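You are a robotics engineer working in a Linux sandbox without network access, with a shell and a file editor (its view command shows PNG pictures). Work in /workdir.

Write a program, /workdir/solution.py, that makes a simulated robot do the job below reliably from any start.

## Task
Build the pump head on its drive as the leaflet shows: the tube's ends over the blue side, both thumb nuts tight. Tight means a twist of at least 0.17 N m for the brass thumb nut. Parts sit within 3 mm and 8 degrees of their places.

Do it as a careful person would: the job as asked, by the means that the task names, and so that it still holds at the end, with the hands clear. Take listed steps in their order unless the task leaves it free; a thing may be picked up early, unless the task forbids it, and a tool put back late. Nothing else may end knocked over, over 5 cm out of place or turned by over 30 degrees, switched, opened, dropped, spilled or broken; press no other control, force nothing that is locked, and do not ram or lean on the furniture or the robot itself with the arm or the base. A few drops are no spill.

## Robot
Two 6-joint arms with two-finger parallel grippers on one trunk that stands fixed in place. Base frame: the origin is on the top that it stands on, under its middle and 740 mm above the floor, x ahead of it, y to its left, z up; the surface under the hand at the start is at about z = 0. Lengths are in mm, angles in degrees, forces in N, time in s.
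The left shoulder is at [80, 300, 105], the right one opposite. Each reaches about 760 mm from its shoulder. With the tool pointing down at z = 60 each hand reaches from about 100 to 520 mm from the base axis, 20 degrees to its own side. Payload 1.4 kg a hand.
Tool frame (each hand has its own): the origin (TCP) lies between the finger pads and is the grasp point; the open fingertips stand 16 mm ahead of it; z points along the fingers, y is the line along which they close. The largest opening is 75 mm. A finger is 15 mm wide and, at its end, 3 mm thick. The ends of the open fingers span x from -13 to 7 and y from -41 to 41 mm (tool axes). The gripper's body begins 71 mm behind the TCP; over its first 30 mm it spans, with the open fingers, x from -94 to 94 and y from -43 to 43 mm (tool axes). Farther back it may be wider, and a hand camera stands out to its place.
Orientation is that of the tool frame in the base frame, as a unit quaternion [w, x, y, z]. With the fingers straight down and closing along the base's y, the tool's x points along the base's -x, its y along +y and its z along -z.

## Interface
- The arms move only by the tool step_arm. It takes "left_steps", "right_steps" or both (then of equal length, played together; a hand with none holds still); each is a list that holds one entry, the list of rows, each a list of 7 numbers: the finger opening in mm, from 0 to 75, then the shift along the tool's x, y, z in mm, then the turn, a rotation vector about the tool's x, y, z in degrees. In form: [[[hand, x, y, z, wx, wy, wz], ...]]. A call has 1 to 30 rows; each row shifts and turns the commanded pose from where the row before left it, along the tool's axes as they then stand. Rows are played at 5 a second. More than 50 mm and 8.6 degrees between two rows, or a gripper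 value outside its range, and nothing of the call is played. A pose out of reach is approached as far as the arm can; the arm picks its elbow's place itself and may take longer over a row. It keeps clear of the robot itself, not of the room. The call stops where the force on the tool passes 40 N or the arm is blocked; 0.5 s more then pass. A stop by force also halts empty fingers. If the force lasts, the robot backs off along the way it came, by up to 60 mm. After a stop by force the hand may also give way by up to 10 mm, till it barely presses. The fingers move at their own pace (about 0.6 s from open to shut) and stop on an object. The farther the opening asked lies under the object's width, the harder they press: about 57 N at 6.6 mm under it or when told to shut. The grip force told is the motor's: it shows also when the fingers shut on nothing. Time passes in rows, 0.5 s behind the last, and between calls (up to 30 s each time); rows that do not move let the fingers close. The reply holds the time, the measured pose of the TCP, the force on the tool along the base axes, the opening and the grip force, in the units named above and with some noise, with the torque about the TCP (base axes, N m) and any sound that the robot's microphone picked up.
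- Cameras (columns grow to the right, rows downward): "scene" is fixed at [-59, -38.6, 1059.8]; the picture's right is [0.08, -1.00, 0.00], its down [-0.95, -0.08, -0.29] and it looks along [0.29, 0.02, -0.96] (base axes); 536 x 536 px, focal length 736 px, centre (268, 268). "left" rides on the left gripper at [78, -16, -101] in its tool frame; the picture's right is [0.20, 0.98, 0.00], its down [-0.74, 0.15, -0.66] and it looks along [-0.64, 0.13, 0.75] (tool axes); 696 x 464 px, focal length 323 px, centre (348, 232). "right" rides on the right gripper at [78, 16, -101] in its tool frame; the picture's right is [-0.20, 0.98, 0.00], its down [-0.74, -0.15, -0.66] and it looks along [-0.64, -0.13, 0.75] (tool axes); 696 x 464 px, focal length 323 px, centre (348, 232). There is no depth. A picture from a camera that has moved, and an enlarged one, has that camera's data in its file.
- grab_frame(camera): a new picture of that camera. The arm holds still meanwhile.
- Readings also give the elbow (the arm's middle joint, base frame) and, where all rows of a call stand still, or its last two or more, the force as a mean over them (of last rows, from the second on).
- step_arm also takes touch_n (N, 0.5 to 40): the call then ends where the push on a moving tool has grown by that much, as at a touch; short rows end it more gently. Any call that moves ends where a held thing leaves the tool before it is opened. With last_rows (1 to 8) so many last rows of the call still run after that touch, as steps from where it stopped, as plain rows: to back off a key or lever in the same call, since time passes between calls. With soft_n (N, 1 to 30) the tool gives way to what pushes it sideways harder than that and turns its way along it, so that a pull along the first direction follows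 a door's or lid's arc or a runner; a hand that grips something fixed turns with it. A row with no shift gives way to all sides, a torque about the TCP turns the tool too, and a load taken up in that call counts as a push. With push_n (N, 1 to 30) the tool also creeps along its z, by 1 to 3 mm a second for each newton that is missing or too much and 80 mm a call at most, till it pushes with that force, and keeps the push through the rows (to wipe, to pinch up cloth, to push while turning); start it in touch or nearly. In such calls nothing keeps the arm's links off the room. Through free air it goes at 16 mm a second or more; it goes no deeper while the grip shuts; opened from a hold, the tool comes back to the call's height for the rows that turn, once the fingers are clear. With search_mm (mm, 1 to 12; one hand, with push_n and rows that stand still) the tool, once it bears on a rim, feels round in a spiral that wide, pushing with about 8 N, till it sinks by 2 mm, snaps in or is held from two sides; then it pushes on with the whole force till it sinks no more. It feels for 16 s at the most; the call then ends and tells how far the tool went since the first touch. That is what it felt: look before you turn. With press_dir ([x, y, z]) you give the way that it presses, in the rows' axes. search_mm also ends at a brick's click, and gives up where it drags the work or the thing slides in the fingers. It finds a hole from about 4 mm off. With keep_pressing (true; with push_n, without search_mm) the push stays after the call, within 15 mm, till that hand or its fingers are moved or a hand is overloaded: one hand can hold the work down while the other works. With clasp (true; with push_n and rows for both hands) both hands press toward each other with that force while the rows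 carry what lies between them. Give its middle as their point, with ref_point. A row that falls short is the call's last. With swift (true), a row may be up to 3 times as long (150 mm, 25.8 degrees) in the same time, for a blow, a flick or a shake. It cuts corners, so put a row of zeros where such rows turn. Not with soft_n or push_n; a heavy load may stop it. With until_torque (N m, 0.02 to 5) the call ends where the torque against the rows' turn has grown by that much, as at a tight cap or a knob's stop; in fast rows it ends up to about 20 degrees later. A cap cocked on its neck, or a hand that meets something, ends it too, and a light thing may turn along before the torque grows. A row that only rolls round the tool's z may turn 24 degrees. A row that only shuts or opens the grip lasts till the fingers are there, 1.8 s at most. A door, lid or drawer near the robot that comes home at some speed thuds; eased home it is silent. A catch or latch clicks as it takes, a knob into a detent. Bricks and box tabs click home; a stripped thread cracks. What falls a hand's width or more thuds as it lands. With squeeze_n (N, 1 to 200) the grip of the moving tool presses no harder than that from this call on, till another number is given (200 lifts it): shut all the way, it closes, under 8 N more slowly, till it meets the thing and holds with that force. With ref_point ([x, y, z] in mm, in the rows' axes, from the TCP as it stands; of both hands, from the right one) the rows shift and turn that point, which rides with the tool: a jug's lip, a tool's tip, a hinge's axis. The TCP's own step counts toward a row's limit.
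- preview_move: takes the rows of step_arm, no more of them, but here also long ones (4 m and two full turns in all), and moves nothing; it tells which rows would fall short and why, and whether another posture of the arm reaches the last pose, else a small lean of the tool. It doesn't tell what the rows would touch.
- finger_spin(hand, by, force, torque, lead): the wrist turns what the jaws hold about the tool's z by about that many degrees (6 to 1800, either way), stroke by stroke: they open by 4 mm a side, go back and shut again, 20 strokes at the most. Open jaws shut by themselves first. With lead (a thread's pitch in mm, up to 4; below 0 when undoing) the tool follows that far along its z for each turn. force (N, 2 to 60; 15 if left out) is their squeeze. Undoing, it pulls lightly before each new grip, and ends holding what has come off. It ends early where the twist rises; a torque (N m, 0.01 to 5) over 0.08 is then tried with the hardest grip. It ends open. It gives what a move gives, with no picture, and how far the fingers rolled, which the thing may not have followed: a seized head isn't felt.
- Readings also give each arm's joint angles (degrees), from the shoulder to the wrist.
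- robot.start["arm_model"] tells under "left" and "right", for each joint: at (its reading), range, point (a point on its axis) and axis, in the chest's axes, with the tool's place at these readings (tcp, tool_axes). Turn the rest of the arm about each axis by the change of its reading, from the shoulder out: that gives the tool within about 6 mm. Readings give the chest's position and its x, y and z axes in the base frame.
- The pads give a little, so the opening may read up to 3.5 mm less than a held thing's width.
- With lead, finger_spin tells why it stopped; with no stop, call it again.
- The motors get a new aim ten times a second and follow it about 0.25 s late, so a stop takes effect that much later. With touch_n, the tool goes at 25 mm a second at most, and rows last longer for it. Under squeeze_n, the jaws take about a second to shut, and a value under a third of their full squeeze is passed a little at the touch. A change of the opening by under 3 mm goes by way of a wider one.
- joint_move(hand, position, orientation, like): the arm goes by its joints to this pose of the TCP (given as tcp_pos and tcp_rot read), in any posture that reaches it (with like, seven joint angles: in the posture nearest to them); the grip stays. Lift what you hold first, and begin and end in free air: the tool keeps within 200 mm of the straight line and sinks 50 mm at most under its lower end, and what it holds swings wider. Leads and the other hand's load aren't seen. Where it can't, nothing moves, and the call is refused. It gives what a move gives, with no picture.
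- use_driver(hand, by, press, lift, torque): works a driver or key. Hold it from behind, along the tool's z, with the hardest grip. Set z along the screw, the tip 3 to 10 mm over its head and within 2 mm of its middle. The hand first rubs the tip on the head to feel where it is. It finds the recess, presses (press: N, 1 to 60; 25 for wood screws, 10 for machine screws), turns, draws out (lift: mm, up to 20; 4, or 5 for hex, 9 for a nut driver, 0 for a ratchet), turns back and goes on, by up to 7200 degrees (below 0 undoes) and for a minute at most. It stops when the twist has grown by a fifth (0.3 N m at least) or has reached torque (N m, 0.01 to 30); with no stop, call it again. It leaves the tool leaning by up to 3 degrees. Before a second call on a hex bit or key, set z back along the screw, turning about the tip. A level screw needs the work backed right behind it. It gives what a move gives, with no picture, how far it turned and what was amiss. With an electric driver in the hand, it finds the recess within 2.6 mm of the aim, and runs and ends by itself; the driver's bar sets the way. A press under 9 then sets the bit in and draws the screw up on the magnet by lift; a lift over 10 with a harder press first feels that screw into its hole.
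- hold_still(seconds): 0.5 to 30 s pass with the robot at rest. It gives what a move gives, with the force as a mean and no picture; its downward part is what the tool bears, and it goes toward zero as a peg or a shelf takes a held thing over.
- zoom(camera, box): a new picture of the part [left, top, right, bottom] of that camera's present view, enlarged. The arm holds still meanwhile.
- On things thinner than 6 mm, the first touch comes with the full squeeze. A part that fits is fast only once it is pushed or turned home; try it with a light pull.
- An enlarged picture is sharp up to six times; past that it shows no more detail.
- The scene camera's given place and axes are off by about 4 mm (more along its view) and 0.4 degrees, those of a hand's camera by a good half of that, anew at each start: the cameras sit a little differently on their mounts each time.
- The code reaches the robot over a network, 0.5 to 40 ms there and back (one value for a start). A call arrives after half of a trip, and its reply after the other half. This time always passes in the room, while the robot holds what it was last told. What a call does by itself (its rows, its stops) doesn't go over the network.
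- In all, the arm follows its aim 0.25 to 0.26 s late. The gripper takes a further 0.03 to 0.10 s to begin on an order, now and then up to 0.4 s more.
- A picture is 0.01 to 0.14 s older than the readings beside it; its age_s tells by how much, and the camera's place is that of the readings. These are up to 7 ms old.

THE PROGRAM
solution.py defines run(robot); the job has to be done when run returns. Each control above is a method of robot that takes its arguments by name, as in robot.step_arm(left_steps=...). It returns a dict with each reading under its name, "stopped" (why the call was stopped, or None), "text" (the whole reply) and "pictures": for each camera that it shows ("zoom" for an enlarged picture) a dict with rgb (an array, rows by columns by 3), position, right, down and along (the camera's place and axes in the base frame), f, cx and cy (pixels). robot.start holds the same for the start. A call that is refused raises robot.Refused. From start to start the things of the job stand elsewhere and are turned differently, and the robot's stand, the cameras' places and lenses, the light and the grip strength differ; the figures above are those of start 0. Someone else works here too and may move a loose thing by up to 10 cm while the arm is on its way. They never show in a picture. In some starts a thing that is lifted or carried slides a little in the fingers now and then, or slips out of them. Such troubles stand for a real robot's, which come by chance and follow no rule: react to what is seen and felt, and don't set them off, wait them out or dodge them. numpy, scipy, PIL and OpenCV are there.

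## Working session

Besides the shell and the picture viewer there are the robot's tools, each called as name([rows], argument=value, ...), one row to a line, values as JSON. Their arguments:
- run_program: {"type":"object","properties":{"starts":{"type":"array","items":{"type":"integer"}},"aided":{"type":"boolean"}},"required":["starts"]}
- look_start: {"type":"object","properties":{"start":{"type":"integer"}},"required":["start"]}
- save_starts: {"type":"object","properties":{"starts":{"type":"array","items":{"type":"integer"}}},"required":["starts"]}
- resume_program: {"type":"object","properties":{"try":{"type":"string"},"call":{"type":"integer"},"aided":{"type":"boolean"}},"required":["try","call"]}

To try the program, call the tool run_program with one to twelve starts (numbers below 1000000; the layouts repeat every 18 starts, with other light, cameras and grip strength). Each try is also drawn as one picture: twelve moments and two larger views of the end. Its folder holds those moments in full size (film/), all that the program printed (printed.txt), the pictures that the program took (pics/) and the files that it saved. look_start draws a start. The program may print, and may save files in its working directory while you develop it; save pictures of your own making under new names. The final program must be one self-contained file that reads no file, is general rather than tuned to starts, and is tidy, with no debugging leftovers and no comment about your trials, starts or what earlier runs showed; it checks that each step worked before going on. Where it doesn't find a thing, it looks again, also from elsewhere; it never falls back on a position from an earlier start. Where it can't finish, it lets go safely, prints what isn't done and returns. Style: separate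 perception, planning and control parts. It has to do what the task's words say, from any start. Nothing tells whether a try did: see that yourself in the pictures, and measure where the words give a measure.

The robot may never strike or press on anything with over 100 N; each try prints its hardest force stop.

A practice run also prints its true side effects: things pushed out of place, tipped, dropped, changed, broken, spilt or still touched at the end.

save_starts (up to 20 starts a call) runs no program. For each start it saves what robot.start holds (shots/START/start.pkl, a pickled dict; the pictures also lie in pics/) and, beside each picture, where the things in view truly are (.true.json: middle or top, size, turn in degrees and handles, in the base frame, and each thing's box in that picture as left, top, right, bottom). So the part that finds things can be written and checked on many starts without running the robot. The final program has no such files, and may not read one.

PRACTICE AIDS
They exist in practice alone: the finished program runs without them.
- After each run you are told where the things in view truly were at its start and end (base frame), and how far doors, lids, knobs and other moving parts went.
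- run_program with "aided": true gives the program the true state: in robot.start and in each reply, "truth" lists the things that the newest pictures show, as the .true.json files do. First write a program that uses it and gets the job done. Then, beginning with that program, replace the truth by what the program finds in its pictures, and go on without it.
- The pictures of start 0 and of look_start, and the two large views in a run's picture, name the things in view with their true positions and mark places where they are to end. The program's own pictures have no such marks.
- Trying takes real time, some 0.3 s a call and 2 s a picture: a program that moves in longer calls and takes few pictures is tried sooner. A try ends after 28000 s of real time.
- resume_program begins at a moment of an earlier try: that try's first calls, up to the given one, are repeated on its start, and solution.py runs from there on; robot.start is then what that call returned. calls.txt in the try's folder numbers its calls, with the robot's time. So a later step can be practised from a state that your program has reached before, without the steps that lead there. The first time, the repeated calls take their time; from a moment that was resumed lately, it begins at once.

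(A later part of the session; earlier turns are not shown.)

```bash
cd /workdir && cat src/a_geom.py src/b_shapes.py src/c_models.py
```

```text
import functools
import math

import cv2
import numpy as np
from scipy.spatial import ConvexHull
from scipy.spatial.transform import Rotation

HANDS = ("left", "right")
UP = np.array([0.0, 0.0, 1.0])


def unit(v):
    v = np.asarray(v, float)
    return v / np.maximum(np.linalg.norm(v, axis=-1, keepdims=True), 1e-12)


def wrap(angle, period=360.0):
    return (angle + period / 2) % period - period / 2


def rot(vector_deg):
    return cv2.Rodrigues(np.radians(np.asarray(vector_deg, float)))[0]


def rotvec(matrix):
    return Rotation.from_matrix(matrix[:3, :3]).as_rotvec(degrees=True)


def pose(position=(0, 0, 0), rotation=None, yaw=0.0):
    out = np.eye(4)
    out[:3, :3] = rot([0, 0, yaw]) if rotation is None else rotation
    out[:3, 3] = position
    return out


def inv(frame):
    turn = frame[:3, :3].T
    return pose(-turn @ frame[:3, 3], turn)


def apply(frame, points):
    return np.asarray(points, float) @ frame[:3, :3].T + frame[:3, 3]


def shifted(frame, shift):
    out = np.array(frame)
    out[..., :3, 3] += shift
    return out


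def turned(frame, vector_deg, pivot):
    turn = rot(vector_deg)
    return pose(pivot - turn @ pivot, turn) @ frame


def yaw_of(frame):
    return math.degrees(math.atan2(frame[1, 0] - frame[0, 1], frame[0, 0] + frame[1, 1]))


def tilt_of(frame):
    return math.degrees(math.acos(np.clip(frame[2, 2], -1, 1)))


def tool_down(heading, lean=0.0):
    """Fingers down, the hand camera looking along the heading; a lean swings the fingertips that way."""
    return rot([0, 0, heading]) @ rot([0, 180 - lean, 0])


class Kinematics:
    """Closed-form kinematics of one arm; the bias is how far its joints truly stand from their readings."""

    def __init__(self, model, chest):
        keep = [0, 1, 3, 4, 5, 6]
        self.at = np.array(model["at"])[keep]
        self.limits = np.array(model["range"])[keep]
        self.points = np.array(model["point"])[keep] + chest
        self.axes = unit(np.array(model["axis"])[keep])
        u, _, vt = np.linalg.svd(np.array(model["tool_axes"]).T)
        self.tool = pose(np.array(model["tcp"]) + chest, u @ vt)
        self.side = -np.sign(self.axes[0, 2])
        self.bias = np.zeros(6)
        square = np.array([0, 0, 90, 90, 90, 0.0])
        tool, points, _ = self.chain(square)
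        self.base = points[0, :2]
        self.shoulder = points[1] - [*self.base, 0]
        self.upper = points[2, 2] - points[1, 2]
        fore = points[3] - points[2]
        self.fore = math.hypot(fore[0], fore[2])
        self.crank = math.atan2(fore[0], fore[2])
        self.link = points[3, 2] - points[4, 2]
        self.wrist = apply(inv(tool), [points[5, 0], points[5, 1], points[4, 2]])

    def chain(self, joints):
        """Tool pose, and a point and direction for each joint's axis."""
        frame, points, axes = np.eye(4), [], []
        for point, axis, turn in zip(self.points, self.axes, joints + self.bias - self.at):
            points.append(apply(frame, point))
            axes.append(frame[:3, :3] @ axis)
            matrix = rot(axis * turn)
            frame = frame @ pose(point - matrix @ point, matrix)
        return frame @ self.tool, np.array(points), np.array(axes)

    def forward(self, joints):
        return self.chain(joints)[0]

    def jacobian(self, joints):
        """Shift (mm) and turn (degrees) of the tool for one degree of each joint."""
        tool, points, axes = self.chain(joints)
        return np.vstack([np.radians(np.cross(axes, tool[:3, 3] - points)).T, axes.T])

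    def inverse(self, frames):
        """Joint angles for one pose or a stack of poses; not-a-number where it is too far."""
        x, z = frames[..., :3, 0], frames[..., :3, 2]
        wrist = frames[..., :3, :3] @ self.wrist + frames[..., :3, 3] - [*self.base, 0]
        azimuth = np.arctan2(wrist[..., 1], wrist[..., 0])
        c, s = np.cos(azimuth), np.sin(azimuth)
        out, across = np.stack([c, s, 0 * c], -1), np.stack([-s, c, 0 * c], -1)
        pitch = np.arctan2((z * out).sum(-1), z[..., 2]) % (2 * np.pi)
        swing = np.arcsin(np.clip((z * across).sum(-1), -1, 1))
        r = np.hypot(wrist[..., 0], wrist[..., 1]) - self.shoulder[0] - self.link * np.sin(pitch)
        h = wrist[..., 2] - self.shoulder[2] - self.link * np.cos(pitch)
        with np.errstate(invalid="ignore"):
            bend = np.arccos((r * r + h * h - self.upper ** 2 - self.fore ** 2) / (2 * self.upper * self.fore))
        lift = np.arctan2(r, h) - np.arctan2(self.fore * np.sin(bend), self.upper + self.fore * np.cos(bend))
        elbow = bend - self.crank + np.pi / 2
        normal = out * np.cos(pitch)[..., None] - UP * np.sin(pitch)[..., None]
        roll = np.arctan2((np.cross(normal, x) * z).sum(-1), (normal * x).sum(-1))
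        return np.degrees(np.stack([-self.side * azimuth, lift, elbow, pitch - lift - elbow,
                                    np.pi / 2 + self.side * swing, -self.side * roll], -1)) - self.bias

    def margin(self, joints):
        """Degrees to the nearest joint limit or to a stretched elbow; negative where out of reach."""
        low = np.maximum(self.limits[:, 0], [-150, -90, 24, -90, 0, -180])
        room = np.minimum(joints - low, self.limits[:, 1] - joints).min(-1)
        return np.nan_to_num(room, nan=-90.0)


# ---------------------------------------------------------------- shapes

def around(radius, z, centre=(0, 0), start=0.0, end=360.0, count=16):
    angles = np.radians(np.linspace(start, end, count, endpoint=end - start < 360))
    return np.stack([centre[0] + radius * np.cos(angles), centre[1] + radius * np.sin(angles),
                     np.full(count, float(z))], -1)


def cylinder(radius, low, high, centre=(0, 0), count=16):
    return np.vstack([around(radius, z, centre, count=count) for z in (low, high)])


def block(xs, ys, zs):
    return np.array([[x, y, z] for x in xs for y in ys for z in zs], float)


class Solid:
    """A union of convex pieces, each given by its corners."""

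    def __init__(self, pieces):
        self.pieces = [np.asarray(piece, float) for piece in pieces]
        planes = [np.unique(ConvexHull(piece).equations.round(5), axis=0) for piece in self.pieces]
        self.starts = np.cumsum([0] + [len(p) for p in planes[:-1]])
        self.planes = np.vstack(planes)
        corners = np.vstack(self.pieces)
        self.low, self.high = corners.min(0), corners.max(0)

    def distance(self, points, reach=40.0):
        """Signed distance of points, never too large, and cut off at the reach."""
        out = np.full(points.shape[:-1], reach)
        near = ((points > self.low - reach) & (points < self.high + reach)).all(-1)
        if near.any():
            heights = points[near] @ self.planes[:, :3].T + self.planes[:, 3]
            out[near] = np.minimum(np.maximum.reduceat(heights, self.starts, 1).min(1), reach)
        return out

    def gaps(self, points, reach):
        """For each piece, the distance of the nearest point, cut off at the reach."""
        near = points[((points > self.low - reach) & (points < self.high + reach)).all(-1)]
        heights = near @ self.planes[:, :3].T + self.planes[:, 3]
        return np.maximum.reduceat(heights, self.starts, 1).min(0, initial=reach)

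    def hides(self, points, eye, grown):
        """Which points the solid, grown by so many millimetres, hides from the eye."""
        height = points @ self.planes[:, :3].T + self.planes[:, 3] - grown
        rate = (eye - points) @ self.planes[:, :3].T
        cross = -height / np.where(np.abs(rate) < 1e-9, 1e-9, rate)
        enter = np.maximum.reduceat(np.where(rate <= -1e-9, cross, 0.0), self.starts, 1)
        leave = np.minimum.reduceat(np.where(rate > -1e-9, cross, 1.0), self.starts, 1)
        return (np.maximum(enter, 0) < np.minimum(leave, 1)).any(1)

    def cloud(self, step):
        """Points on the surface, about a step apart."""
        points = []
        for piece in self.pieces:
            for triangle in piece[ConvexHull(piece).simplices]:
                n = int(np.linalg.norm(triangle - np.roll(triangle, 1, 0), axis=1).max() / step * 1.5) + 1
                i, j = np.triu_indices(n + 1)
                points.append(np.stack([i, j - i, n - j], 1) @ triangle / n)
        points = np.vstack(self.pieces + points)
        return points[np.unique(np.floor(points / step), axis=0, return_index=True)[1]]


# What an edge looks like: the colour mix that is higher on its inner side. ANY takes every step in colour.
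ANY = (0.0, 0.0, 0.0)
LIGHT = (0.33, 0.34, 0.33)
DARK = (-0.33, -0.34, -0.33)
RED = (0.7, -0.35, -0.35)
GREEN = (-0.7, 0.8, -0.1)
BLUE = (-0.8, 0.0, 0.5)
WARM = (1.0, 0.0, -1.0)


class Edge:
    """A fixed edge: points along it, and at each the way toward its outer side."""

    def __init__(self, points, tangents, outward, look, weight, sunk=0.0):
        self.points, self.tangents, self.outward = np.broadcast_arrays(points, unit(tangents), outward)
        self.look, self.weight, self.sunk = look, weight, sunk

    def seen_from(self, eye):
        return self.points, self.tangents, self.outward


class Outline(Edge):
    """Where the view grazes a round rod; for a rounded corner, only on the quarter that faces the given way."""

    def __init__(self, start, end, radius, look, weight=1.0, facing=None, step=2.0):
        axis = line(start, end, UP, look, weight, step)
        super().__init__(axis.points, axis.tangents, axis.outward, look, weight)
        self.radius, self.facing = radius, facing

    def seen_from(self, eye):
        axis = self.tangents[0]
        toward = eye - self.points[0]
        toward = toward - axis * (toward @ axis)
        sine = min(self.radius / max(np.linalg.norm(toward), 1e-6), 1.0)
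        normals = [unit(toward) * sine + side * math.sqrt(1 - sine * sine) * np.cross(axis, unit(toward))
                   for side in (1, -1)]
        normals = [n for n in normals if sine < 0.9 and (self.facing is None or n @ unit(self.facing) > 0.7)]
        outward = np.repeat(np.reshape(normals, (-1, 3)), len(self.points), 0)
        points = np.tile(self.points, (len(normals), 1)) + self.radius * outward
        return points, np.broadcast_to(axis, points.shape), outward


class Raised:
    """An edge of a part that stands so high on the thing that carries it."""

    def __init__(self, edge, height, weight):
        self.edge, self.shift = edge, UP * height
        self.look, self.weight, self.sunk = edge.look, edge.weight * weight, edge.sunk

    def seen_from(self, eye):
        points, tangents, outward = self.edge.seen_from(eye - self.shift)
        return points + self.shift, tangents, outward


def line(start, end, outward, look, weight=1.0, step=2.0):
    start, end = np.array(start, float), np.array(end, float)
    count = max(3, int(np.linalg.norm(end - start) / step))
    share = (np.arange(count)[:, None] + 0.5) / count
    return Edge(start + share * (end - start), end - start, np.array(outward, float), look, weight)


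def ring(radius, z, look, centre=(0, 0), weight=1.0, start=0.0, end=360.0, step=2.0, sunk=0.0):
    count = max(20, int(radius * math.radians(end - start) / step))
    points = around(radius, z, centre, start, end, count)
    outward = unit(points - [*centre, z])
    return Edge(points, np.cross(UP, outward), outward, look, weight, sunk)


def polygon(corners, look, weight=1.0, step=2.0, trim=0.5):
    """The sides of a level polygon whose corners run counterclockwise."""
    corners = np.array(corners, float)
    return [line(a + trim * unit(b - a), b - trim * unit(b - a), np.cross(unit(b - a), UP), look, weight, step)
            for a, b in zip(corners, np.roll(corners, -1, 0))]


def knurl(root, tip, z, look, weight=1.0, teeth=20, foot=6.5, crest=2.3):
    """The toothed outline of a knurled rim; foot and crest are a tooth's half widths in degrees."""
    corners = np.array([around(r, z, start=360 * i / teeth + a, end=360 * i / teeth + a, count=1)[0] for i in range(teeth)
                        for r, a in ((root, -foot), (tip, -crest), (tip, crest), (root, foot))])
    sides = np.roll(corners, -1, 0) - corners
    return Edge(corners + sides / 2, sides, np.cross(unit(sides), UP), look, weight)


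def rectangle(x0, x1, y0, y1, z):
    return [[x0, y0, z], [x1, y0, z], [x1, y1, z], [x0, y1, z]]


def upright(radius, low, high, look, centre=(0, 0), weight=1.0, step=2.0):
    return Outline([*centre, low], [*centre, high], radius, look, weight, step=step)


class Model:
    """A thing's shape in its own frame (origin under its middle), with the edges that a camera can follow."""

    def __init__(self, name, pieces, edges, period=360.0, height=None):
        self.name, self.solid, self.edges, self.period = name, Solid(pieces), edges, period
        self.height = height or self.solid.high[2]
        self.corners = np.vstack(pieces)
        self.radius = np.linalg.norm(self.corners[:, :2], axis=1).max()

    def cloud(self):
        return self.solid.cloud(max(6.0, self.radius / 6))


DECK = 58.0
STUD_TOP = DECK + 46
STUDS = [(-54.0, 0.0), (54.0, 0.0)]
PINS = [tuple(p[:2]) for p in around(18.0, 0, start=90, end=450, count=3)]


def triangle(radius, z):
    return around(radius, z, start=90, end=450, count=3)


def drive_model():
    edges = polygon(rectangle(-70, 70, -57.1, -47.1, DECK + 0.1), BLUE, 1.5)
    corners = np.array(rectangle(-70.5, 70.5, -55.4, 55.4, DECK - 4.5))
    for a, b in zip(corners, np.roll(corners, -1, 0)):
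        edges.append(Outline(a, b, 4.5, ANY, facing=np.cross(unit(b - a), UP) + UP, step=3.0))
        edges.append(Outline(a, [*a[:2], 8], 4.5, ANY, 0.5, facing=np.sign(a * [1, 1, 0]), step=3.0))
    for centre in STUDS:
        edges += [upright(3, DECK + 4, STUD_TOP - 2, ANY, centre, step=1.5), ring(2.05, STUD_TOP, ANY, centre, 0.3)]
    edges += polygon(triangle(6.9, DECK + 7.5), ANY, 0.3, trim=1.5)
    body = np.vstack([block((-74.5, 74.5), (-59.5, 59.5), (0, DECK - 4)), block((-71, 71), (-56, 56), (0, DECK))])
    shaft = np.vstack([triangle(7.5, DECK), triangle(6.5, DECK + 7)])
    return Model("drive", [body, shaft] + [cylinder(3, DECK, STUD_TOP - 1, c, 8) for c in STUDS], edges)


def rotor_model():
    edges = [ring(25, 7.6, ANY), ring(25, 0.5, DARK), upright(25, 0.5, 7.5, DARK)]
    edges += polygon(triangle(8.66, 8), ANY, step=1.0)
    for centre in PINS:
        edges += [upright(3, 10, 28, ANY, centre, step=1.5), ring(1.8, 31, ANY, centre, 0.4)]
    return Model("rotor", [cylinder(25, 0, 7.7)] + [cylinder(3, 8, 29.5, c, 8) for c in PINS], edges, 120.0, 31.0)


def roller_model():
    edges = [ring(9.53, 15.4, ANY, step=1.0), ring(9.53, 0.55, ANY, weight=0.5, step=1.0),
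             upright(9.53, 1, 15, ANY, step=1.0), ring(3.28, 14.8, ANY, step=0.7, sunk=1.3),
             ring(4.35, 16, ANY, weight=0.3, step=1.0)]
    return Model("roller", [cylinder(9.5, 0, 15.7)], edges, 0.0, 16.0)


def disc_model():
    edges = [ring(25, 7.5, RED), ring(25, 0.45, RED), upright(25, 0.5, 7.5, RED)]
    for centre in PINS:
        edges += [ring(3.4, 7, ANY, centre, sunk=1.3), ring(4.45, 8, ANY, centre, 0.4)]
    return Model("disc", [cylinder(25, 0, 7.6)], edges, 120.0, 8.0)


def track_model():
    arc = dict(start=-40.0, end=220.0)
    edges = [ring(44.6, 34, ANY, **arc), ring(32.5, 34, ANY, **arc), ring(44.6, 0, GREEN, weight=0.5, **arc)]
    for angle in arc.values():
        a, b = (around(r, 34, start=angle, end=angle, count=1)[0] for r in (33.5, 43.5))
        edges.append(line(a, b, (0, -1, 0), ANY))
    for centre in STUDS:
        edges += [ring(10, 34, ANY, centre), ring(3.4, 34, DARK, centre), upright(10, 1, 33, ANY, centre, 0.5)]
    steps = np.linspace(*arc.values(), 14)
    pieces = [np.vstack([around(r, z, start=a, end=b, count=2) for r in (33, 44.6) for z in (0, 34)])
              for a, b in zip(steps, steps[1:])]
    pieces += [cylinder(10, 0, 34, c, 12) for c in STUDS]
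    pieces += [block((x - 4, x + 4), (-59, -22), (12, 20)) for x in (-27, 27)]
    return Model("track", pieces, edges)


def cover_model():
    edges = [side for z in (0, 5) for side in polygon(rectangle(-66, 66, -40, 40, z), ANY, step=3.0, trim=5)]
    edges += [ring(10, 21.5, ANY, step=1.5), ring(10, 11, DARK, step=1.5), upright(10, 11, 21.5, DARK)]
    edges += [ring(3.5, 5, ANY, centre, 0.5) for centre in STUDS]
    return Model("cover", [block((-66, 66), (-40, 40), (0, 5)), cylinder(10, 10, 22)], edges, 180.0, 23.0)


def nut_model():
    edges = [knurl(11.4, 12.5, 15, ANY), knurl(11.4, 12.5, 4, ANY, 0.5), ring(3.3, 15, ANY, weight=0.4, step=0.7)]
    return Model("nut", [cylinder(11.8, 4, 15), cylinder(7, 0, 4, count=8)], edges, 18.0)


def board_model(name, x, y, pieces, edges):
    edges = edges + polygon(rectangle(-x, x, -y, y, 6), ANY, 0.5, step=5.0, trim=10)
    edges += polygon(rectangle(-x, x, -y, y, 0), DARK, step=5.0, trim=10)
    return Model(name, [block((-x, x), (-y, y), (0, 6))] + pieces, edges)


def rotor_board_model():
    stands, pegs = [(-48, 33), (48, 33)], [(-55, -43), (0, -43), (55, -43)]
    return board_model("rotor board", 95, 80, [cylinder(20, 6, 14, c, 12) for c in stands]
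                       + [cylinder(3, 6, 15, c, 6) for c in pegs],
                       [ring(20, 14, ANY, c, 0.3, step=5.0) for c in stands] + [ring(2.5, 15, LIGHT, c, 0.2) for c in pegs])


def housing_board_model():
    return board_model("housing board", 100, 125, [block((x - 4, x + 4), (40, 110), (6, 16)) for x in (-30, 30)],
                       [side for x in (-30, 30) for side in polygon(rectangle(x - 4, x + 4, 40, 110, 16), ANY, 0.3, 4.0)])


def leaflet_model():
    corners = np.array([[-210, -96, 0], [210, -96, 0], [210, 96, 265], [-210, 96, 265]], float)
    edges = [line(a, b, a + b - 2 * corners.mean(0), look, step=6.0)
             for a, b, look in zip(corners, np.roll(corners, -1, 0), (LIGHT, ANY, ANY, ANY))]
    return Model("leaflet", [np.vstack([corners, block((-210, 210), (96,), (0,))])], edges)


def fingertips_model():
    edges = []
    for s in (1, -1):
        y = 37.5 * s
        edges += [line((6, y, 16), (-3.3, y, 16), UP, DARK, step=0.8), line((-5.3, y, 14.9), (-22.3, y, -5), (-1, 0, 0), DARK),
                  line((7, y + 0.5 * s, 16), (7, y + 2.3 * s, 16), UP, DARK),
                  line((7, y + 2.97 * s, 14.9), (7, y + 6.26 * s, -4.9), (0, s, 0), DARK, step=1.5)]
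    return Model("fingertips", [block((-30, -29), (-1, 1), (-70, -69))], edges, height=1.0)


FINGERTIPS, BOARDS = fingertips_model(), (rotor_board_model(), housing_board_model())
DRIVE, ROTOR, ROLLER, DISC = drive_model(), rotor_model(), roller_model(), disc_model()
TRACK, COVER, NUT = track_model(), cover_model(), nut_model()
DRIVE_WITH_TRACK = Model("drive", DRIVE.solid.pieces + [piece + UP * DECK for piece in TRACK.solid.pieces],
                         DRIVE.edges + [Raised(edge, DECK, 0.7) for edge in TRACK.edges], height=DRIVE.height)
KNOB = Solid(COVER.solid.pieces[1:])
LEAFLET = leaflet_model()


def finger_pieces(side, opening):
    """A finger as stacked wedges; each level is its z, how far it reaches back along x, and its thickness."""
    levels = [(16, -4.5, 2.9), (-6, -23.5, 6.6), (-35, -52, 20), (-50, -98, 26), (-70, -98, 26)]
    rims = [block((back, 7), (side * opening / 2, side * (opening / 2 + thick)), (z,)) for z, back, thick in levels]
    return [np.vstack(pair) for pair in zip(rims, rims[1:])]


@functools.lru_cache(maxsize=None)
def hand_solid(opening):
    return Solid(finger_pieces(1, opening) + finger_pieces(-1, opening)
                 + [block((-94, 7), (-43, 43), (-86, -60)), cylinder(30, -200, -86, (-44, 0), 8)])


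class Thing:
    """A model at its place in the base frame."""

    def __init__(self, model, frame):
        self.model, self.frame = model, frame
        self.mounted = False

    @property
    def corners(self):
        return apply(self.frame, self.model.corners)

    @property
    def middle(self):
        return apply(self.frame, UP * self.model.height / 2)
```

```bash
cd /workdir && cat src/d_fit.py src/e_find.py src/f_camera.py
```

```text
# ---------------------------------------------------------------- perception: pictures and model fitting

class View:
    """A picture with its camera."""

    def __init__(self, picture, balance=(1.0, 1.0, 1.0), frame=None):
        self.rgb = np.asarray(picture["rgb"], np.float32) * np.float32(balance)
        if frame is None:
            u, _, vt = np.linalg.svd(np.array([picture[k] for k in ("right", "down", "along")], float).T)
            frame = pose(picture["position"], u @ vt)
        self.frame = frame
        self.f, self.centre = picture["f"], np.array([picture["cx"], picture["cy"]])
        self.size = np.array(self.rgb.shape[1::-1])
        self.smoothed = {}

    @property
    def eye(self):
        return self.frame[:3, 3]

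    def project(self, points):
        local = apply(inv(self.frame), points)
        return self.centre + self.f * local[..., :2] / np.maximum(local[..., 2:], 1e-3)

    def on_level(self, pixels, z):
        """Where the rays through the pixels meet the level plane at height z."""
        flat = (np.asarray(pixels, float) - self.centre) / self.f
        rays = np.concatenate([flat, np.ones_like(flat[..., :1])], -1) @ self.frame[:3, :3].T
        return self.eye + rays * (z - self.eye[2]) / np.minimum(rays[..., 2:], -1e-3)

    def scale(self, point):
        """Pixels to a millimetre at a point."""
        return self.f / max((point - self.eye) @ self.frame[:3, 2], 1.0)

    def contains(self, pixels, border=0.0):
        return ((pixels > border) & (pixels < self.size - border)).all(-1)

    def cropped(self, points, border, scale):
        """The part of the picture around the points, shrunk to so many pixels a millimetre at the most."""
        pixels, here = self.project(points), self.scale(points.mean(0))
        low = np.clip(pixels.min(0) - border * here, 0, self.size - 16).astype(int)
        high = np.clip(pixels.max(0) + border * here, low + 16, self.size).astype(int)
        step = max(1, round(here / scale))
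        w, h = (high - low) // step
        rgb = self.rgb[low[1]:low[1] + h * step, low[0]:low[0] + w * step]
        cx, cy = (self.centre - low) / step
        return View(dict(rgb=cv2.resize(rgb, (w, h), interpolation=cv2.INTER_AREA), f=self.f / step, cx=cx, cy=cy), frame=self.frame)

    def sample(self, pixels, blur=0.7):
        if blur not in self.smoothed:
            self.smoothed[blur] = cv2.GaussianBlur(self.rgb, (0, 0), blur)
        grid = (pixels - 0.5).astype(np.float32).reshape(pixels.shape[0], -1, 2)
        found = cv2.remap(self.smoothed[blur], grid, None, cv2.INTER_LINEAR, borderMode=cv2.BORDER_REPLICATE)
        return found.reshape(*pixels.shape[:-1], 3)


class Samples:
    """The points on a model's edges that one view shows, with the edges' normals in the picture."""

    def __init__(self, view, model, frame, screens=()):
        eye = apply(inv(frame), view.eye)
        seen = [edge.seen_from(eye) for edge in model.edges]
        group = np.concatenate([np.full(len(s[0]), i) for i, s in enumerate(seen)])
        points, tangents, outward = (np.vstack(column) for column in zip(*seen))
        world = apply(frame, points)
        pixels = view.project(world)
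        sunk = np.array([edge.sunk for edge in model.edges])[group, None]
        shown = view.contains(pixels, 3) & ~model.solid.hides(points + sunk * UP, eye, -0.35)
        for solid, place, grown in screens:
            shown &= ~solid.hides(apply(inv(place), world), apply(inv(place), view.eye), grown)
        self.index = np.flatnonzero(shown)
        self.points, self.group, self.pixels = points[shown], group[shown], pixels[shown]
        along = unit(view.project(apply(frame, self.points + 0.1 * tangents[shown])) - self.pixels)
        out = view.project(apply(frame, self.points + 0.1 * outward[shown])) - self.pixels
        self.normals = along[:, ::-1] * [1, -1]
        self.normals *= np.where((self.normals * out).sum(1) < 0, -1, 1)[:, None]
        self.looks = np.array([edge.look for edge in model.edges])[self.group]
        self.weights = np.array([edge.weight for edge in model.edges])[self.group]


def edge_strength(change, looks):
    """How well a change of colour, taken outward across edges, agrees with their looks."""
    grey = change.mean(-1, keepdims=True)
    anyway = np.sqrt(grey[..., 0] ** 2 + 2 * ((change - grey) ** 2).sum(-1))
    return np.where(looks.any(-1), -(change * looks).sum(-1), anyway)


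def find_edges(view, samples, reach):
    """For each sample, the offset in pixels of the best edge within reach, and how clear that edge is."""
    pitch = max(0.5, reach / 12)
    offsets = np.arange(-math.ceil(reach / pitch) - 2, math.ceil(reach / pitch) + 3) * pitch
    along = samples.normals[:, ::-1] * [1, -1]
    grid = (samples.pixels[:, None, None] + offsets[:, None, None] * samples.normals[:, None, None]
            + np.array([-1.5, 0, 1.5])[:, None] * max(1.0, pitch) * along[:, None, None])
    profile = view.sample(grid, max(0.7, round(pitch * 2) / 2)).mean(2)
    change = (profile[:, 2:] - profile[:, :-2]) / (2 * pitch) * max(1.0, pitch)
    strength = edge_strength(change, samples.looks[:, None])
    before, middle, after = strength[:, :-2], strength[:, 1:-1], strength[:, 2:]
    offsets = offsets[2:-2]
    merit = np.sqrt(np.maximum(middle, 0)) * (middle >= before) * (middle > after) * np.exp(-0.7 * (offsets / reach) ** 2)
    rows, best = np.arange(len(merit)), merit.argmax(1)
    a, b, c = before[rows, best], middle[rows, best], after[rows, best]
    clear = np.clip((b - 0.8) / 3.0, 0, 1) * (merit[rows, best] > 0)
    return offsets[best] + pitch * np.clip(0.5 * (a - c) / np.minimum(a - 2 * b + c, -1e-6), -1, 1), clear


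def nudged(frame, step, pivot):
    """The frame shifted and turned about a pivot, by six numbers in its own axes."""
    turn = rot(step[3:])
    return frame @ pose(pivot + step[:3] - turn @ pivot, turn)


def offset_between(frame, other, pivot):
    relative = inv(frame) @ other
    return np.concatenate([apply(relative, pivot) - pivot, rotvec(relative)])


def slopes(view, frame, samples, pivot):
    """Pixels that each sample moves along its normal for a millimetre or degree of the model."""
    to_camera = inv(view.frame) @ frame
    local = apply(to_camera, samples.points)
    pull = np.concatenate([samples.normals, -(samples.normals * local[:, :2]).sum(1, keepdims=True) / local[:, 2:]], 1)
    pull = (pull * view.f / local[:, 2:]) @ to_camera[:3, :3]
    return np.hstack([pull, np.radians(np.cross(samples.points - pivot, pull))])


class Fit:
    """A model's pose with the share of its edges that were found there and the doubt that is left."""

    def __init__(self, frame, score, count, doubt):
        self.frame, self.score, self.count, self.doubt = frame, score, count, doubt


def support(slope, weights, hit):
    """The share of the edges that were found, halfway between its mean and its value in the worst direction."""
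    across = unit(slope)
    found, expected = (across.T @ (across * w[:, None]) + np.eye(2) * pad for w, pad in ((weights * hit, 1), (weights, 2)))
    return (np.linalg.eigvals(np.linalg.solve(expected, found)).real.min() + (hit * weights).sum() / weights.sum()) / 2


def refine(views, model, frame, spread, reach, screens=(), prior=None):
    """Pulls a model onto the edges in the views; spread is how far it may lie from the prior pose."""
    prior = frame if prior is None else prior
    pivot = UP * model.height * 0.6
    stiffness = np.diag(1.0 / np.square(spread))
    score, count, normal = 0.0, 0, stiffness
    reaches = [reach * 0.6 ** i for i in range(12) if reach * 0.6 ** i > 0.3] + [0.3, 0.3]
    for reach in reaches:
        rows = []
        for view in views:
            samples = Samples(view, model, frame, screens)
            if len(samples.points):
                scale = view.scale(apply(frame, pivot))
                span = max(reach * scale, 2.0)
                offsets, clear = find_edges(view, samples, span)
                rows.append((slopes(view, frame, samples, pivot), offsets, clear, samples.weights,
                             np.full(len(clear), span / 3), np.full(len(clear), max(0.12 * scale, 0.8))))
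        if not rows:
            break
        slope, offsets, clear, weights, soft, noise = (np.concatenate(column) for column in zip(*rows))
        drift, step = offset_between(prior, frame, pivot), np.zeros(6)
        for _ in range(5):
            miss = offsets - slope @ step
            trust = weights * clear / (1 + (miss / soft) ** 2) ** 2 / np.maximum(noise, soft / 2) ** 2 / 4
            normal = slope.T @ (slope * trust[:, None]) + stiffness
            step = np.linalg.solve(normal, slope.T @ (trust * offsets) - stiffness @ drift)
        frame = nudged(frame, step, pivot)
        hit = clear * (np.abs(offsets - slope @ step) < 1.5 * noise)
        score, count = support(slope[:, :2], weights, hit), len(hit)
    return Fit(frame, score, count, np.sqrt(np.diag(np.linalg.inv(normal))))


def sweep(view, model, frames, reach, screens=(), keep=3):
    """Slides the model across the picture from each of the poses, and gives the best few places."""
    middle = apply(frames[0], UP * model.height * 0.6)
    scale = view.scale(middle)
    cell = max(1.0, scale * min(max(model.radius / 16, 0.7), 2.0))
    small = cv2.resize(cv2.GaussianBlur(view.rgb, (0, 0), 0.6 * cell), None, fx=1 / cell, fy=1 / cell)
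    n = int(reach * scale / cell) + 1
    gradient = np.stack([cv2.Sobel(small, -1, 1, 0), cv2.Sobel(small, -1, 0, 1)], -1) / 8
    norms = {look: np.hypot(*(edge_strength(gradient[..., i], np.array(look)) for i in (0, 1))) + 1.5
             for look in {edge.look for edge in model.edges}}
    maps, found = {}, []
    for frame in frames:
        samples = Samples(view, model, frame, screens)
        if len(samples.points) < 12:
            continue
        total = np.zeros((2 * n + 1, 2 * n + 1), np.float32)
        sectors = np.round(np.arctan2(samples.normals[:, 1], samples.normals[:, 0]) / (np.pi / 8)).astype(int) % 16
        alike = np.cos((sectors[:, None] - sectors) * np.pi / 8) ** 8 @ samples.weights
        weights = samples.weights * np.sqrt(alike.mean() / alike)
        for (x, y), sector, group, weight in zip((samples.pixels / cell).astype(int), sectors, samples.group, weights):
            look = model.edges[group].look
            if (look, sector) not in maps:
                across = gradient @ np.float32([math.cos(sector * np.pi / 8), math.sin(sector * np.pi / 8)])
                agree = np.maximum(edge_strength(across, np.array(look)), 0) / norms[look]
                maps[look, sector] = np.pad(np.float32(agree ** 3), n + 1, constant_values=0.1)
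            total += weight * maps[look, sector][y + 1:y + 2 * n + 2, x + 1:x + 2 * n + 2]
        total = cv2.GaussianBlur(total, (0, 0), 0.6) / (weights.sum() + 10)
        for y, x in np.argwhere((total == cv2.dilate(total, np.ones((5, 5)))) & (total > 0.8 * total.max())):
            shift = view.frame[:3, :2] @ (np.array([x - n, y - n]) * cell / scale)
            found.append((total[y, x], shifted(frame, shift)))
    return sorted(found, key=lambda item: -item[0])[:keep]


def variants(frame, view, turns=(0,), depths=(0,)):
    """A pose turned about its own axis and shifted along the line of sight."""
    ray = unit(frame[:3, 3] - view.eye)
    return [shifted(frame @ pose(yaw=turn), ray * depth) for turn in turns for depth in depths]


def match(view, model, guesses, reach, spread, screens=()):
    """Finds a model within so many millimetres of any of the guessed poses."""
    fits = [refine([view], model, frame, spread, 3.0, screens) for _, frame in sweep(view, model, guesses, reach, screens)]
    return max(fits, key=lambda fit: fit.score, default=Fit(guesses[0], 0.0, 0, np.array(spread)))


# ---------------------------------------------------------------- perception: finding things on the table

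class Clue:
    """How a kind of thing shows from afar: a patch of some colour at some height, set off from a ring around it."""

    def __init__(self, count, look, height, patch, surround, least, reach, step):
        self.count, self.look, self.height, self.least, self.reach = count, np.float32(look), height, least, reach
        self.patch, self.surround, self.step = patch, surround, step


CLUES = {LEAFLET: Clue(1, (0.8, 0.3, -0.6), 90, (0, 110), (0, 0), 0.08, 130, 4),
         DRIVE: Clue(1, (1.1, 0.2, -1.0), DECK, (0, 50), (95, 115), 0.05, 30, 4),
         BOARDS[1]: Clue(1, (-1.0, -0.3, 0.8), 6, (0, 95), (0, 0), 0.1, 60, 3),
         BOARDS[0]: Clue(1, (-1.0, -0.3, 0.8), 6, (0, 75), (0, 0), 0.1, 60, 3),
         TRACK: Clue(1, GREEN, 30, (25, 50), (70, 90), 0.05, 25, 6),
         DISC: Clue(1, RED, 16, (0, 22), (34, 44), 0.15, 12, 15),
         ROTOR: Clue(1, DARK, 10, (0, 22), (32, 42), 0.15, 14, 12),
         COVER: Clue(1, DARK, 24, (0, 8), (17, 25), 0.15, 10, 4),
         NUT: Clue(2, WARM, 14, (0, 11), (18, 26), 0.08, 8, 9),
         ROLLER: Clue(3, LIGHT, 16, (0, 9), (12, 20), 0.05, 7, 20)}


class TableMap:
    """A view laid out flat on the table, as the logarithm of each colour over the table's own."""

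    CELL = 2.0

    def __init__(self, view, screens):
        self.view = view
        self.points = np.stack(np.meshgrid(np.arange(-140, 760, self.CELL), np.arange(-760, 760, self.CELL), [15.0]), -1)[:, :, 0]
        pixels = view.project(self.points)
        rays = self.points - view.eye
        self.shown = view.contains(pixels, 2) & (np.linalg.norm(rays, axis=-1) < np.minimum(-2.6 * rays[..., 2], view.f))
        coarse = self.points[::4, ::4]
        hidden = np.zeros(coarse.shape[:2], bool)
        for solid, place, grown in screens:
            hidden |= solid.hides(apply(inv(place), coarse.reshape(-1, 3)), apply(inv(place), view.eye), grown).reshape(hidden.shape)
        self.shown &= ~hidden.repeat(4, 0).repeat(4, 1)[:len(self.shown), :self.shown.shape[1]]
        colours = np.log(view.sample(pixels, 1.0).clip(0) + 12)
        self.colours = colours - (commonest(colours[::3, ::3][self.shown[::3, ::3]]) if self.shown[::3, ::3].any() else 0)

    def mean_over(self, values, radii):
        """The mean of the shown values over a ring around each cell, and the share of the ring that is shown."""
        n = int(radii[1] / self.CELL) + 1
        distance = np.hypot(*np.mgrid[-n:n + 1, -n:n + 1]) * self.CELL
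        kernel = np.float32((distance >= radii[0]) & (distance < radii[1]))
        total, share = (cv2.filter2D(np.float32(v * self.shown), -1, kernel / max(kernel.sum(), 1)) for v in (values, 1))
        return total / np.maximum(share, 0.2), share

    def spots(self, clue):
        """Places that answer to a clue, the best first, each with how strongly it does."""
        values = self.colours @ clue.look
        inside, share = self.mean_over(values, clue.patch)
        answer = (inside - self.mean_over(values, clue.surround)[0]) * np.clip(share * 2.5 - 1, 0, 1)
        size = int(clue.patch[1] / self.CELL) | 1
        peaks = (answer == cv2.dilate(answer, np.ones((size, size)))) & (answer > clue.least)
        order = np.argsort(-answer[peaks])
        return zip(self.view.on_level(self.view.project(self.points[peaks][order]), clue.height), answer[peaks][order])


def commonest(colours):
    """The commonest among logarithmic colours that are neither dark nor far from grey."""
    tints = colours - colours.mean(1, keepdims=True)
    light = colours.mean(1) > np.percentile(colours.mean(1), 80) - 0.5
    centre = np.zeros(3)
    for width in (0.06, 0.04, 0.03, 0.02):
        weights = light * np.exp(-(((tints - centre) / width) ** 2).sum(1) / 2) + 1e-12
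        centre = np.average(tints, 0, weights)
    return np.average(colours, 0, weights)


def resting(view, model, spot, things):
    """The poses in which a model may rest so that its patch shows at a spot."""
    clue, floor = CLUES[model], 0.0
    if model in GRIPS:
        for level in (14.0, 6.0):
            under = view.on_level(view.project(spot), level + clue.height - 4) * [1, 1, 0] + UP * (level - 1)
            if any(t.model in BOARDS and t.model.solid.distance(apply(inv(t.frame), under[None]))[0] < 0 for t in things):
                floor = max(floor, level)
    place = view.on_level(view.project(spot), clue.height + floor) * [1, 1, 0] + UP * floor
    if model is LEAFLET:
        return [pose(place + [30, 0, 0], yaw=yaw) for yaw in range(-122, -57, clue.step)]
    poses = [pose(place, yaw=yaw) for yaw in np.arange(0, max(model.period, 1), clue.step)]
    if model in (ROLLER, NUT):
        lying = pose([-model.height / 2, 0, model.radius], rot([0, 90, 0]))
        poses += [pose(place, yaw=yaw) @ lying for yaw in range(0, 360, 15)]
    return poses


def examine(view, model, spot, things, screens):
    """Fits a model to what shows at a spot."""
    clue, poses = CLUES[model], resting(view, model, spot, things)
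    crop = view.cropped(spot + block((-1, 1), (-1, 1), (0,)), model.radius * 1.3 + clue.reach + 15, 2.5 if model in GRIPS else 1.2)
    tilt = 5 if model in GRIPS else 0.5
    fit = match(crop, model, poses, clue.reach, [6, 6, 3, tilt, tilt, 8], screens)
    if clue.reach > 20:
        level = pose(view.on_level(view.project(fit.frame[:3, 3]), poses[0][2, 3]), yaw=yaw_of(fit.frame))
        fit = match(crop, model, variants(level, view, (-3, 0, 3)), clue.reach / 4, [6, 6, 3, tilt, tilt, 8], screens)
    return fit


# ---------------------------------------------------------------- perception: cameras

class Camera:
    """Takes whole or enlarged pictures, with the table's grey balanced to the same grey in each."""

    def __init__(self, robot, name):
        self.robot, self.name = robot, name
        self.lens = View(robot.start["pictures"][name])
        self.balance = 128.0 / table_colour(self.lens)

    @property
    def frame(self):
        return self.lens.frame

    def whole(self):
        return View(self.robot.grab_frame(camera=self.name)["pictures"][self.name], self.balance, self.frame)

    def enlarged(self, middle, width):
        size = self.lens.size
        half = np.clip(width, size[0] / 6, size[0]) * size / size[0] / 2
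        middle = np.clip(middle, half, size - half)
        box = np.clip([*(middle - half), *(middle + half)], 0, [*size, *size]).tolist()
        return View(self.robot.zoom(camera=self.name, box=box)["pictures"]["zoom"], self.balance, self.frame)

    def mosaic(self, times):
        """The whole picture, put together from so many enlarged ones each way."""
        size = self.lens.size
        picture = dict(rgb=np.zeros((*size[::-1] * times, 3), np.float32), f=self.lens.f * times)
        picture["cx"], picture["cy"] = centre = self.lens.centre * times
        for corner in np.ndindex(times, times):
            tile = self.enlarged((np.array(corner) + 0.5) * size / times, size[0] / times + 2)
            scale = picture["f"] / tile.f
            warp = np.column_stack([np.eye(2) * scale, centre - 0.5 - (tile.centre - 0.5) * scale - corner * size])
            (x, y), (w, h) = corner * size, size
            picture["rgb"][y:y + h, x:x + w] = cv2.warpAffine(tile.rgb, warp, (w, h), flags=cv2.INTER_CUBIC,
                                                              borderMode=cv2.BORDER_REPLICATE)
        return View(picture, frame=self.frame)

    def close_up(self, points, border):
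        """A picture enlarged to hold the points, with so many millimetres around them."""
        pixels = np.clip(self.lens.project(apply(self.lens.frame @ inv(self.frame), points)), 0, self.lens.size)
        extent = np.ptp(pixels, axis=0) + 2 * border * self.lens.f / np.linalg.norm(points.mean(0) - self.frame[:3, 3])
        return self.enlarged((pixels.min(0) + pixels.max(0)) / 2, (extent / self.lens.size).max() * self.lens.size[0])


class HandCamera(Camera):
    """A camera on a hand. Its mount is measured against the open fingertips."""

    def __init__(self, robot, arm):
        super().__init__(robot, arm.hand)
        self.arm = arm
        self.mount = inv(arm.tool) @ self.lens.frame
        self.mount_score = 0.0

    @property
    def frame(self):
        return self.arm.tool @ self.mount

    def calibrate(self):
        tool = self.arm.tool
        view = self.close_up(apply(tool, block((-22, 7), (-44, 44), (-5, 16))), 12)
        fit = match(view, FINGERTIPS, variants(tool, view, depths=range(-9, 10, 3)), 9, [4, 4, 4, 0.2, 0.2, 0.2])
        if fit.score > max(self.mount_score, 0.6):
            self.mount, self.mount_score = inv(fit.frame) @ view.frame, fit.score
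        return self.mount_score > 0.85


def table_colour(view):
    """The commonest colour among the lighter parts of the table in a view."""
    grid = np.stack(np.meshgrid(np.arange(0, 480, 6.0), np.arange(-450, 450, 6.0), [0.0]), -1).reshape(-1, 3)
    pixels = view.project(grid)
    colours = view.sample(pixels[view.contains(pixels, 2)]) + 1
    shades = np.log(colours[colours.sum(1) > 0.55 * np.percentile(colours.sum(1), 80)])
    tints = shades - shades.mean(1, keepdims=True)
    weights = np.ones(len(tints))
    for width in (0.1, 0.05, 0.03, 0.03):
        weights = np.exp(-(((tints - np.average(tints, 0, weights)) / width) ** 2).sum(1) / 2) + 1e-12
    return np.exp(np.average(shades, 0, weights))
```

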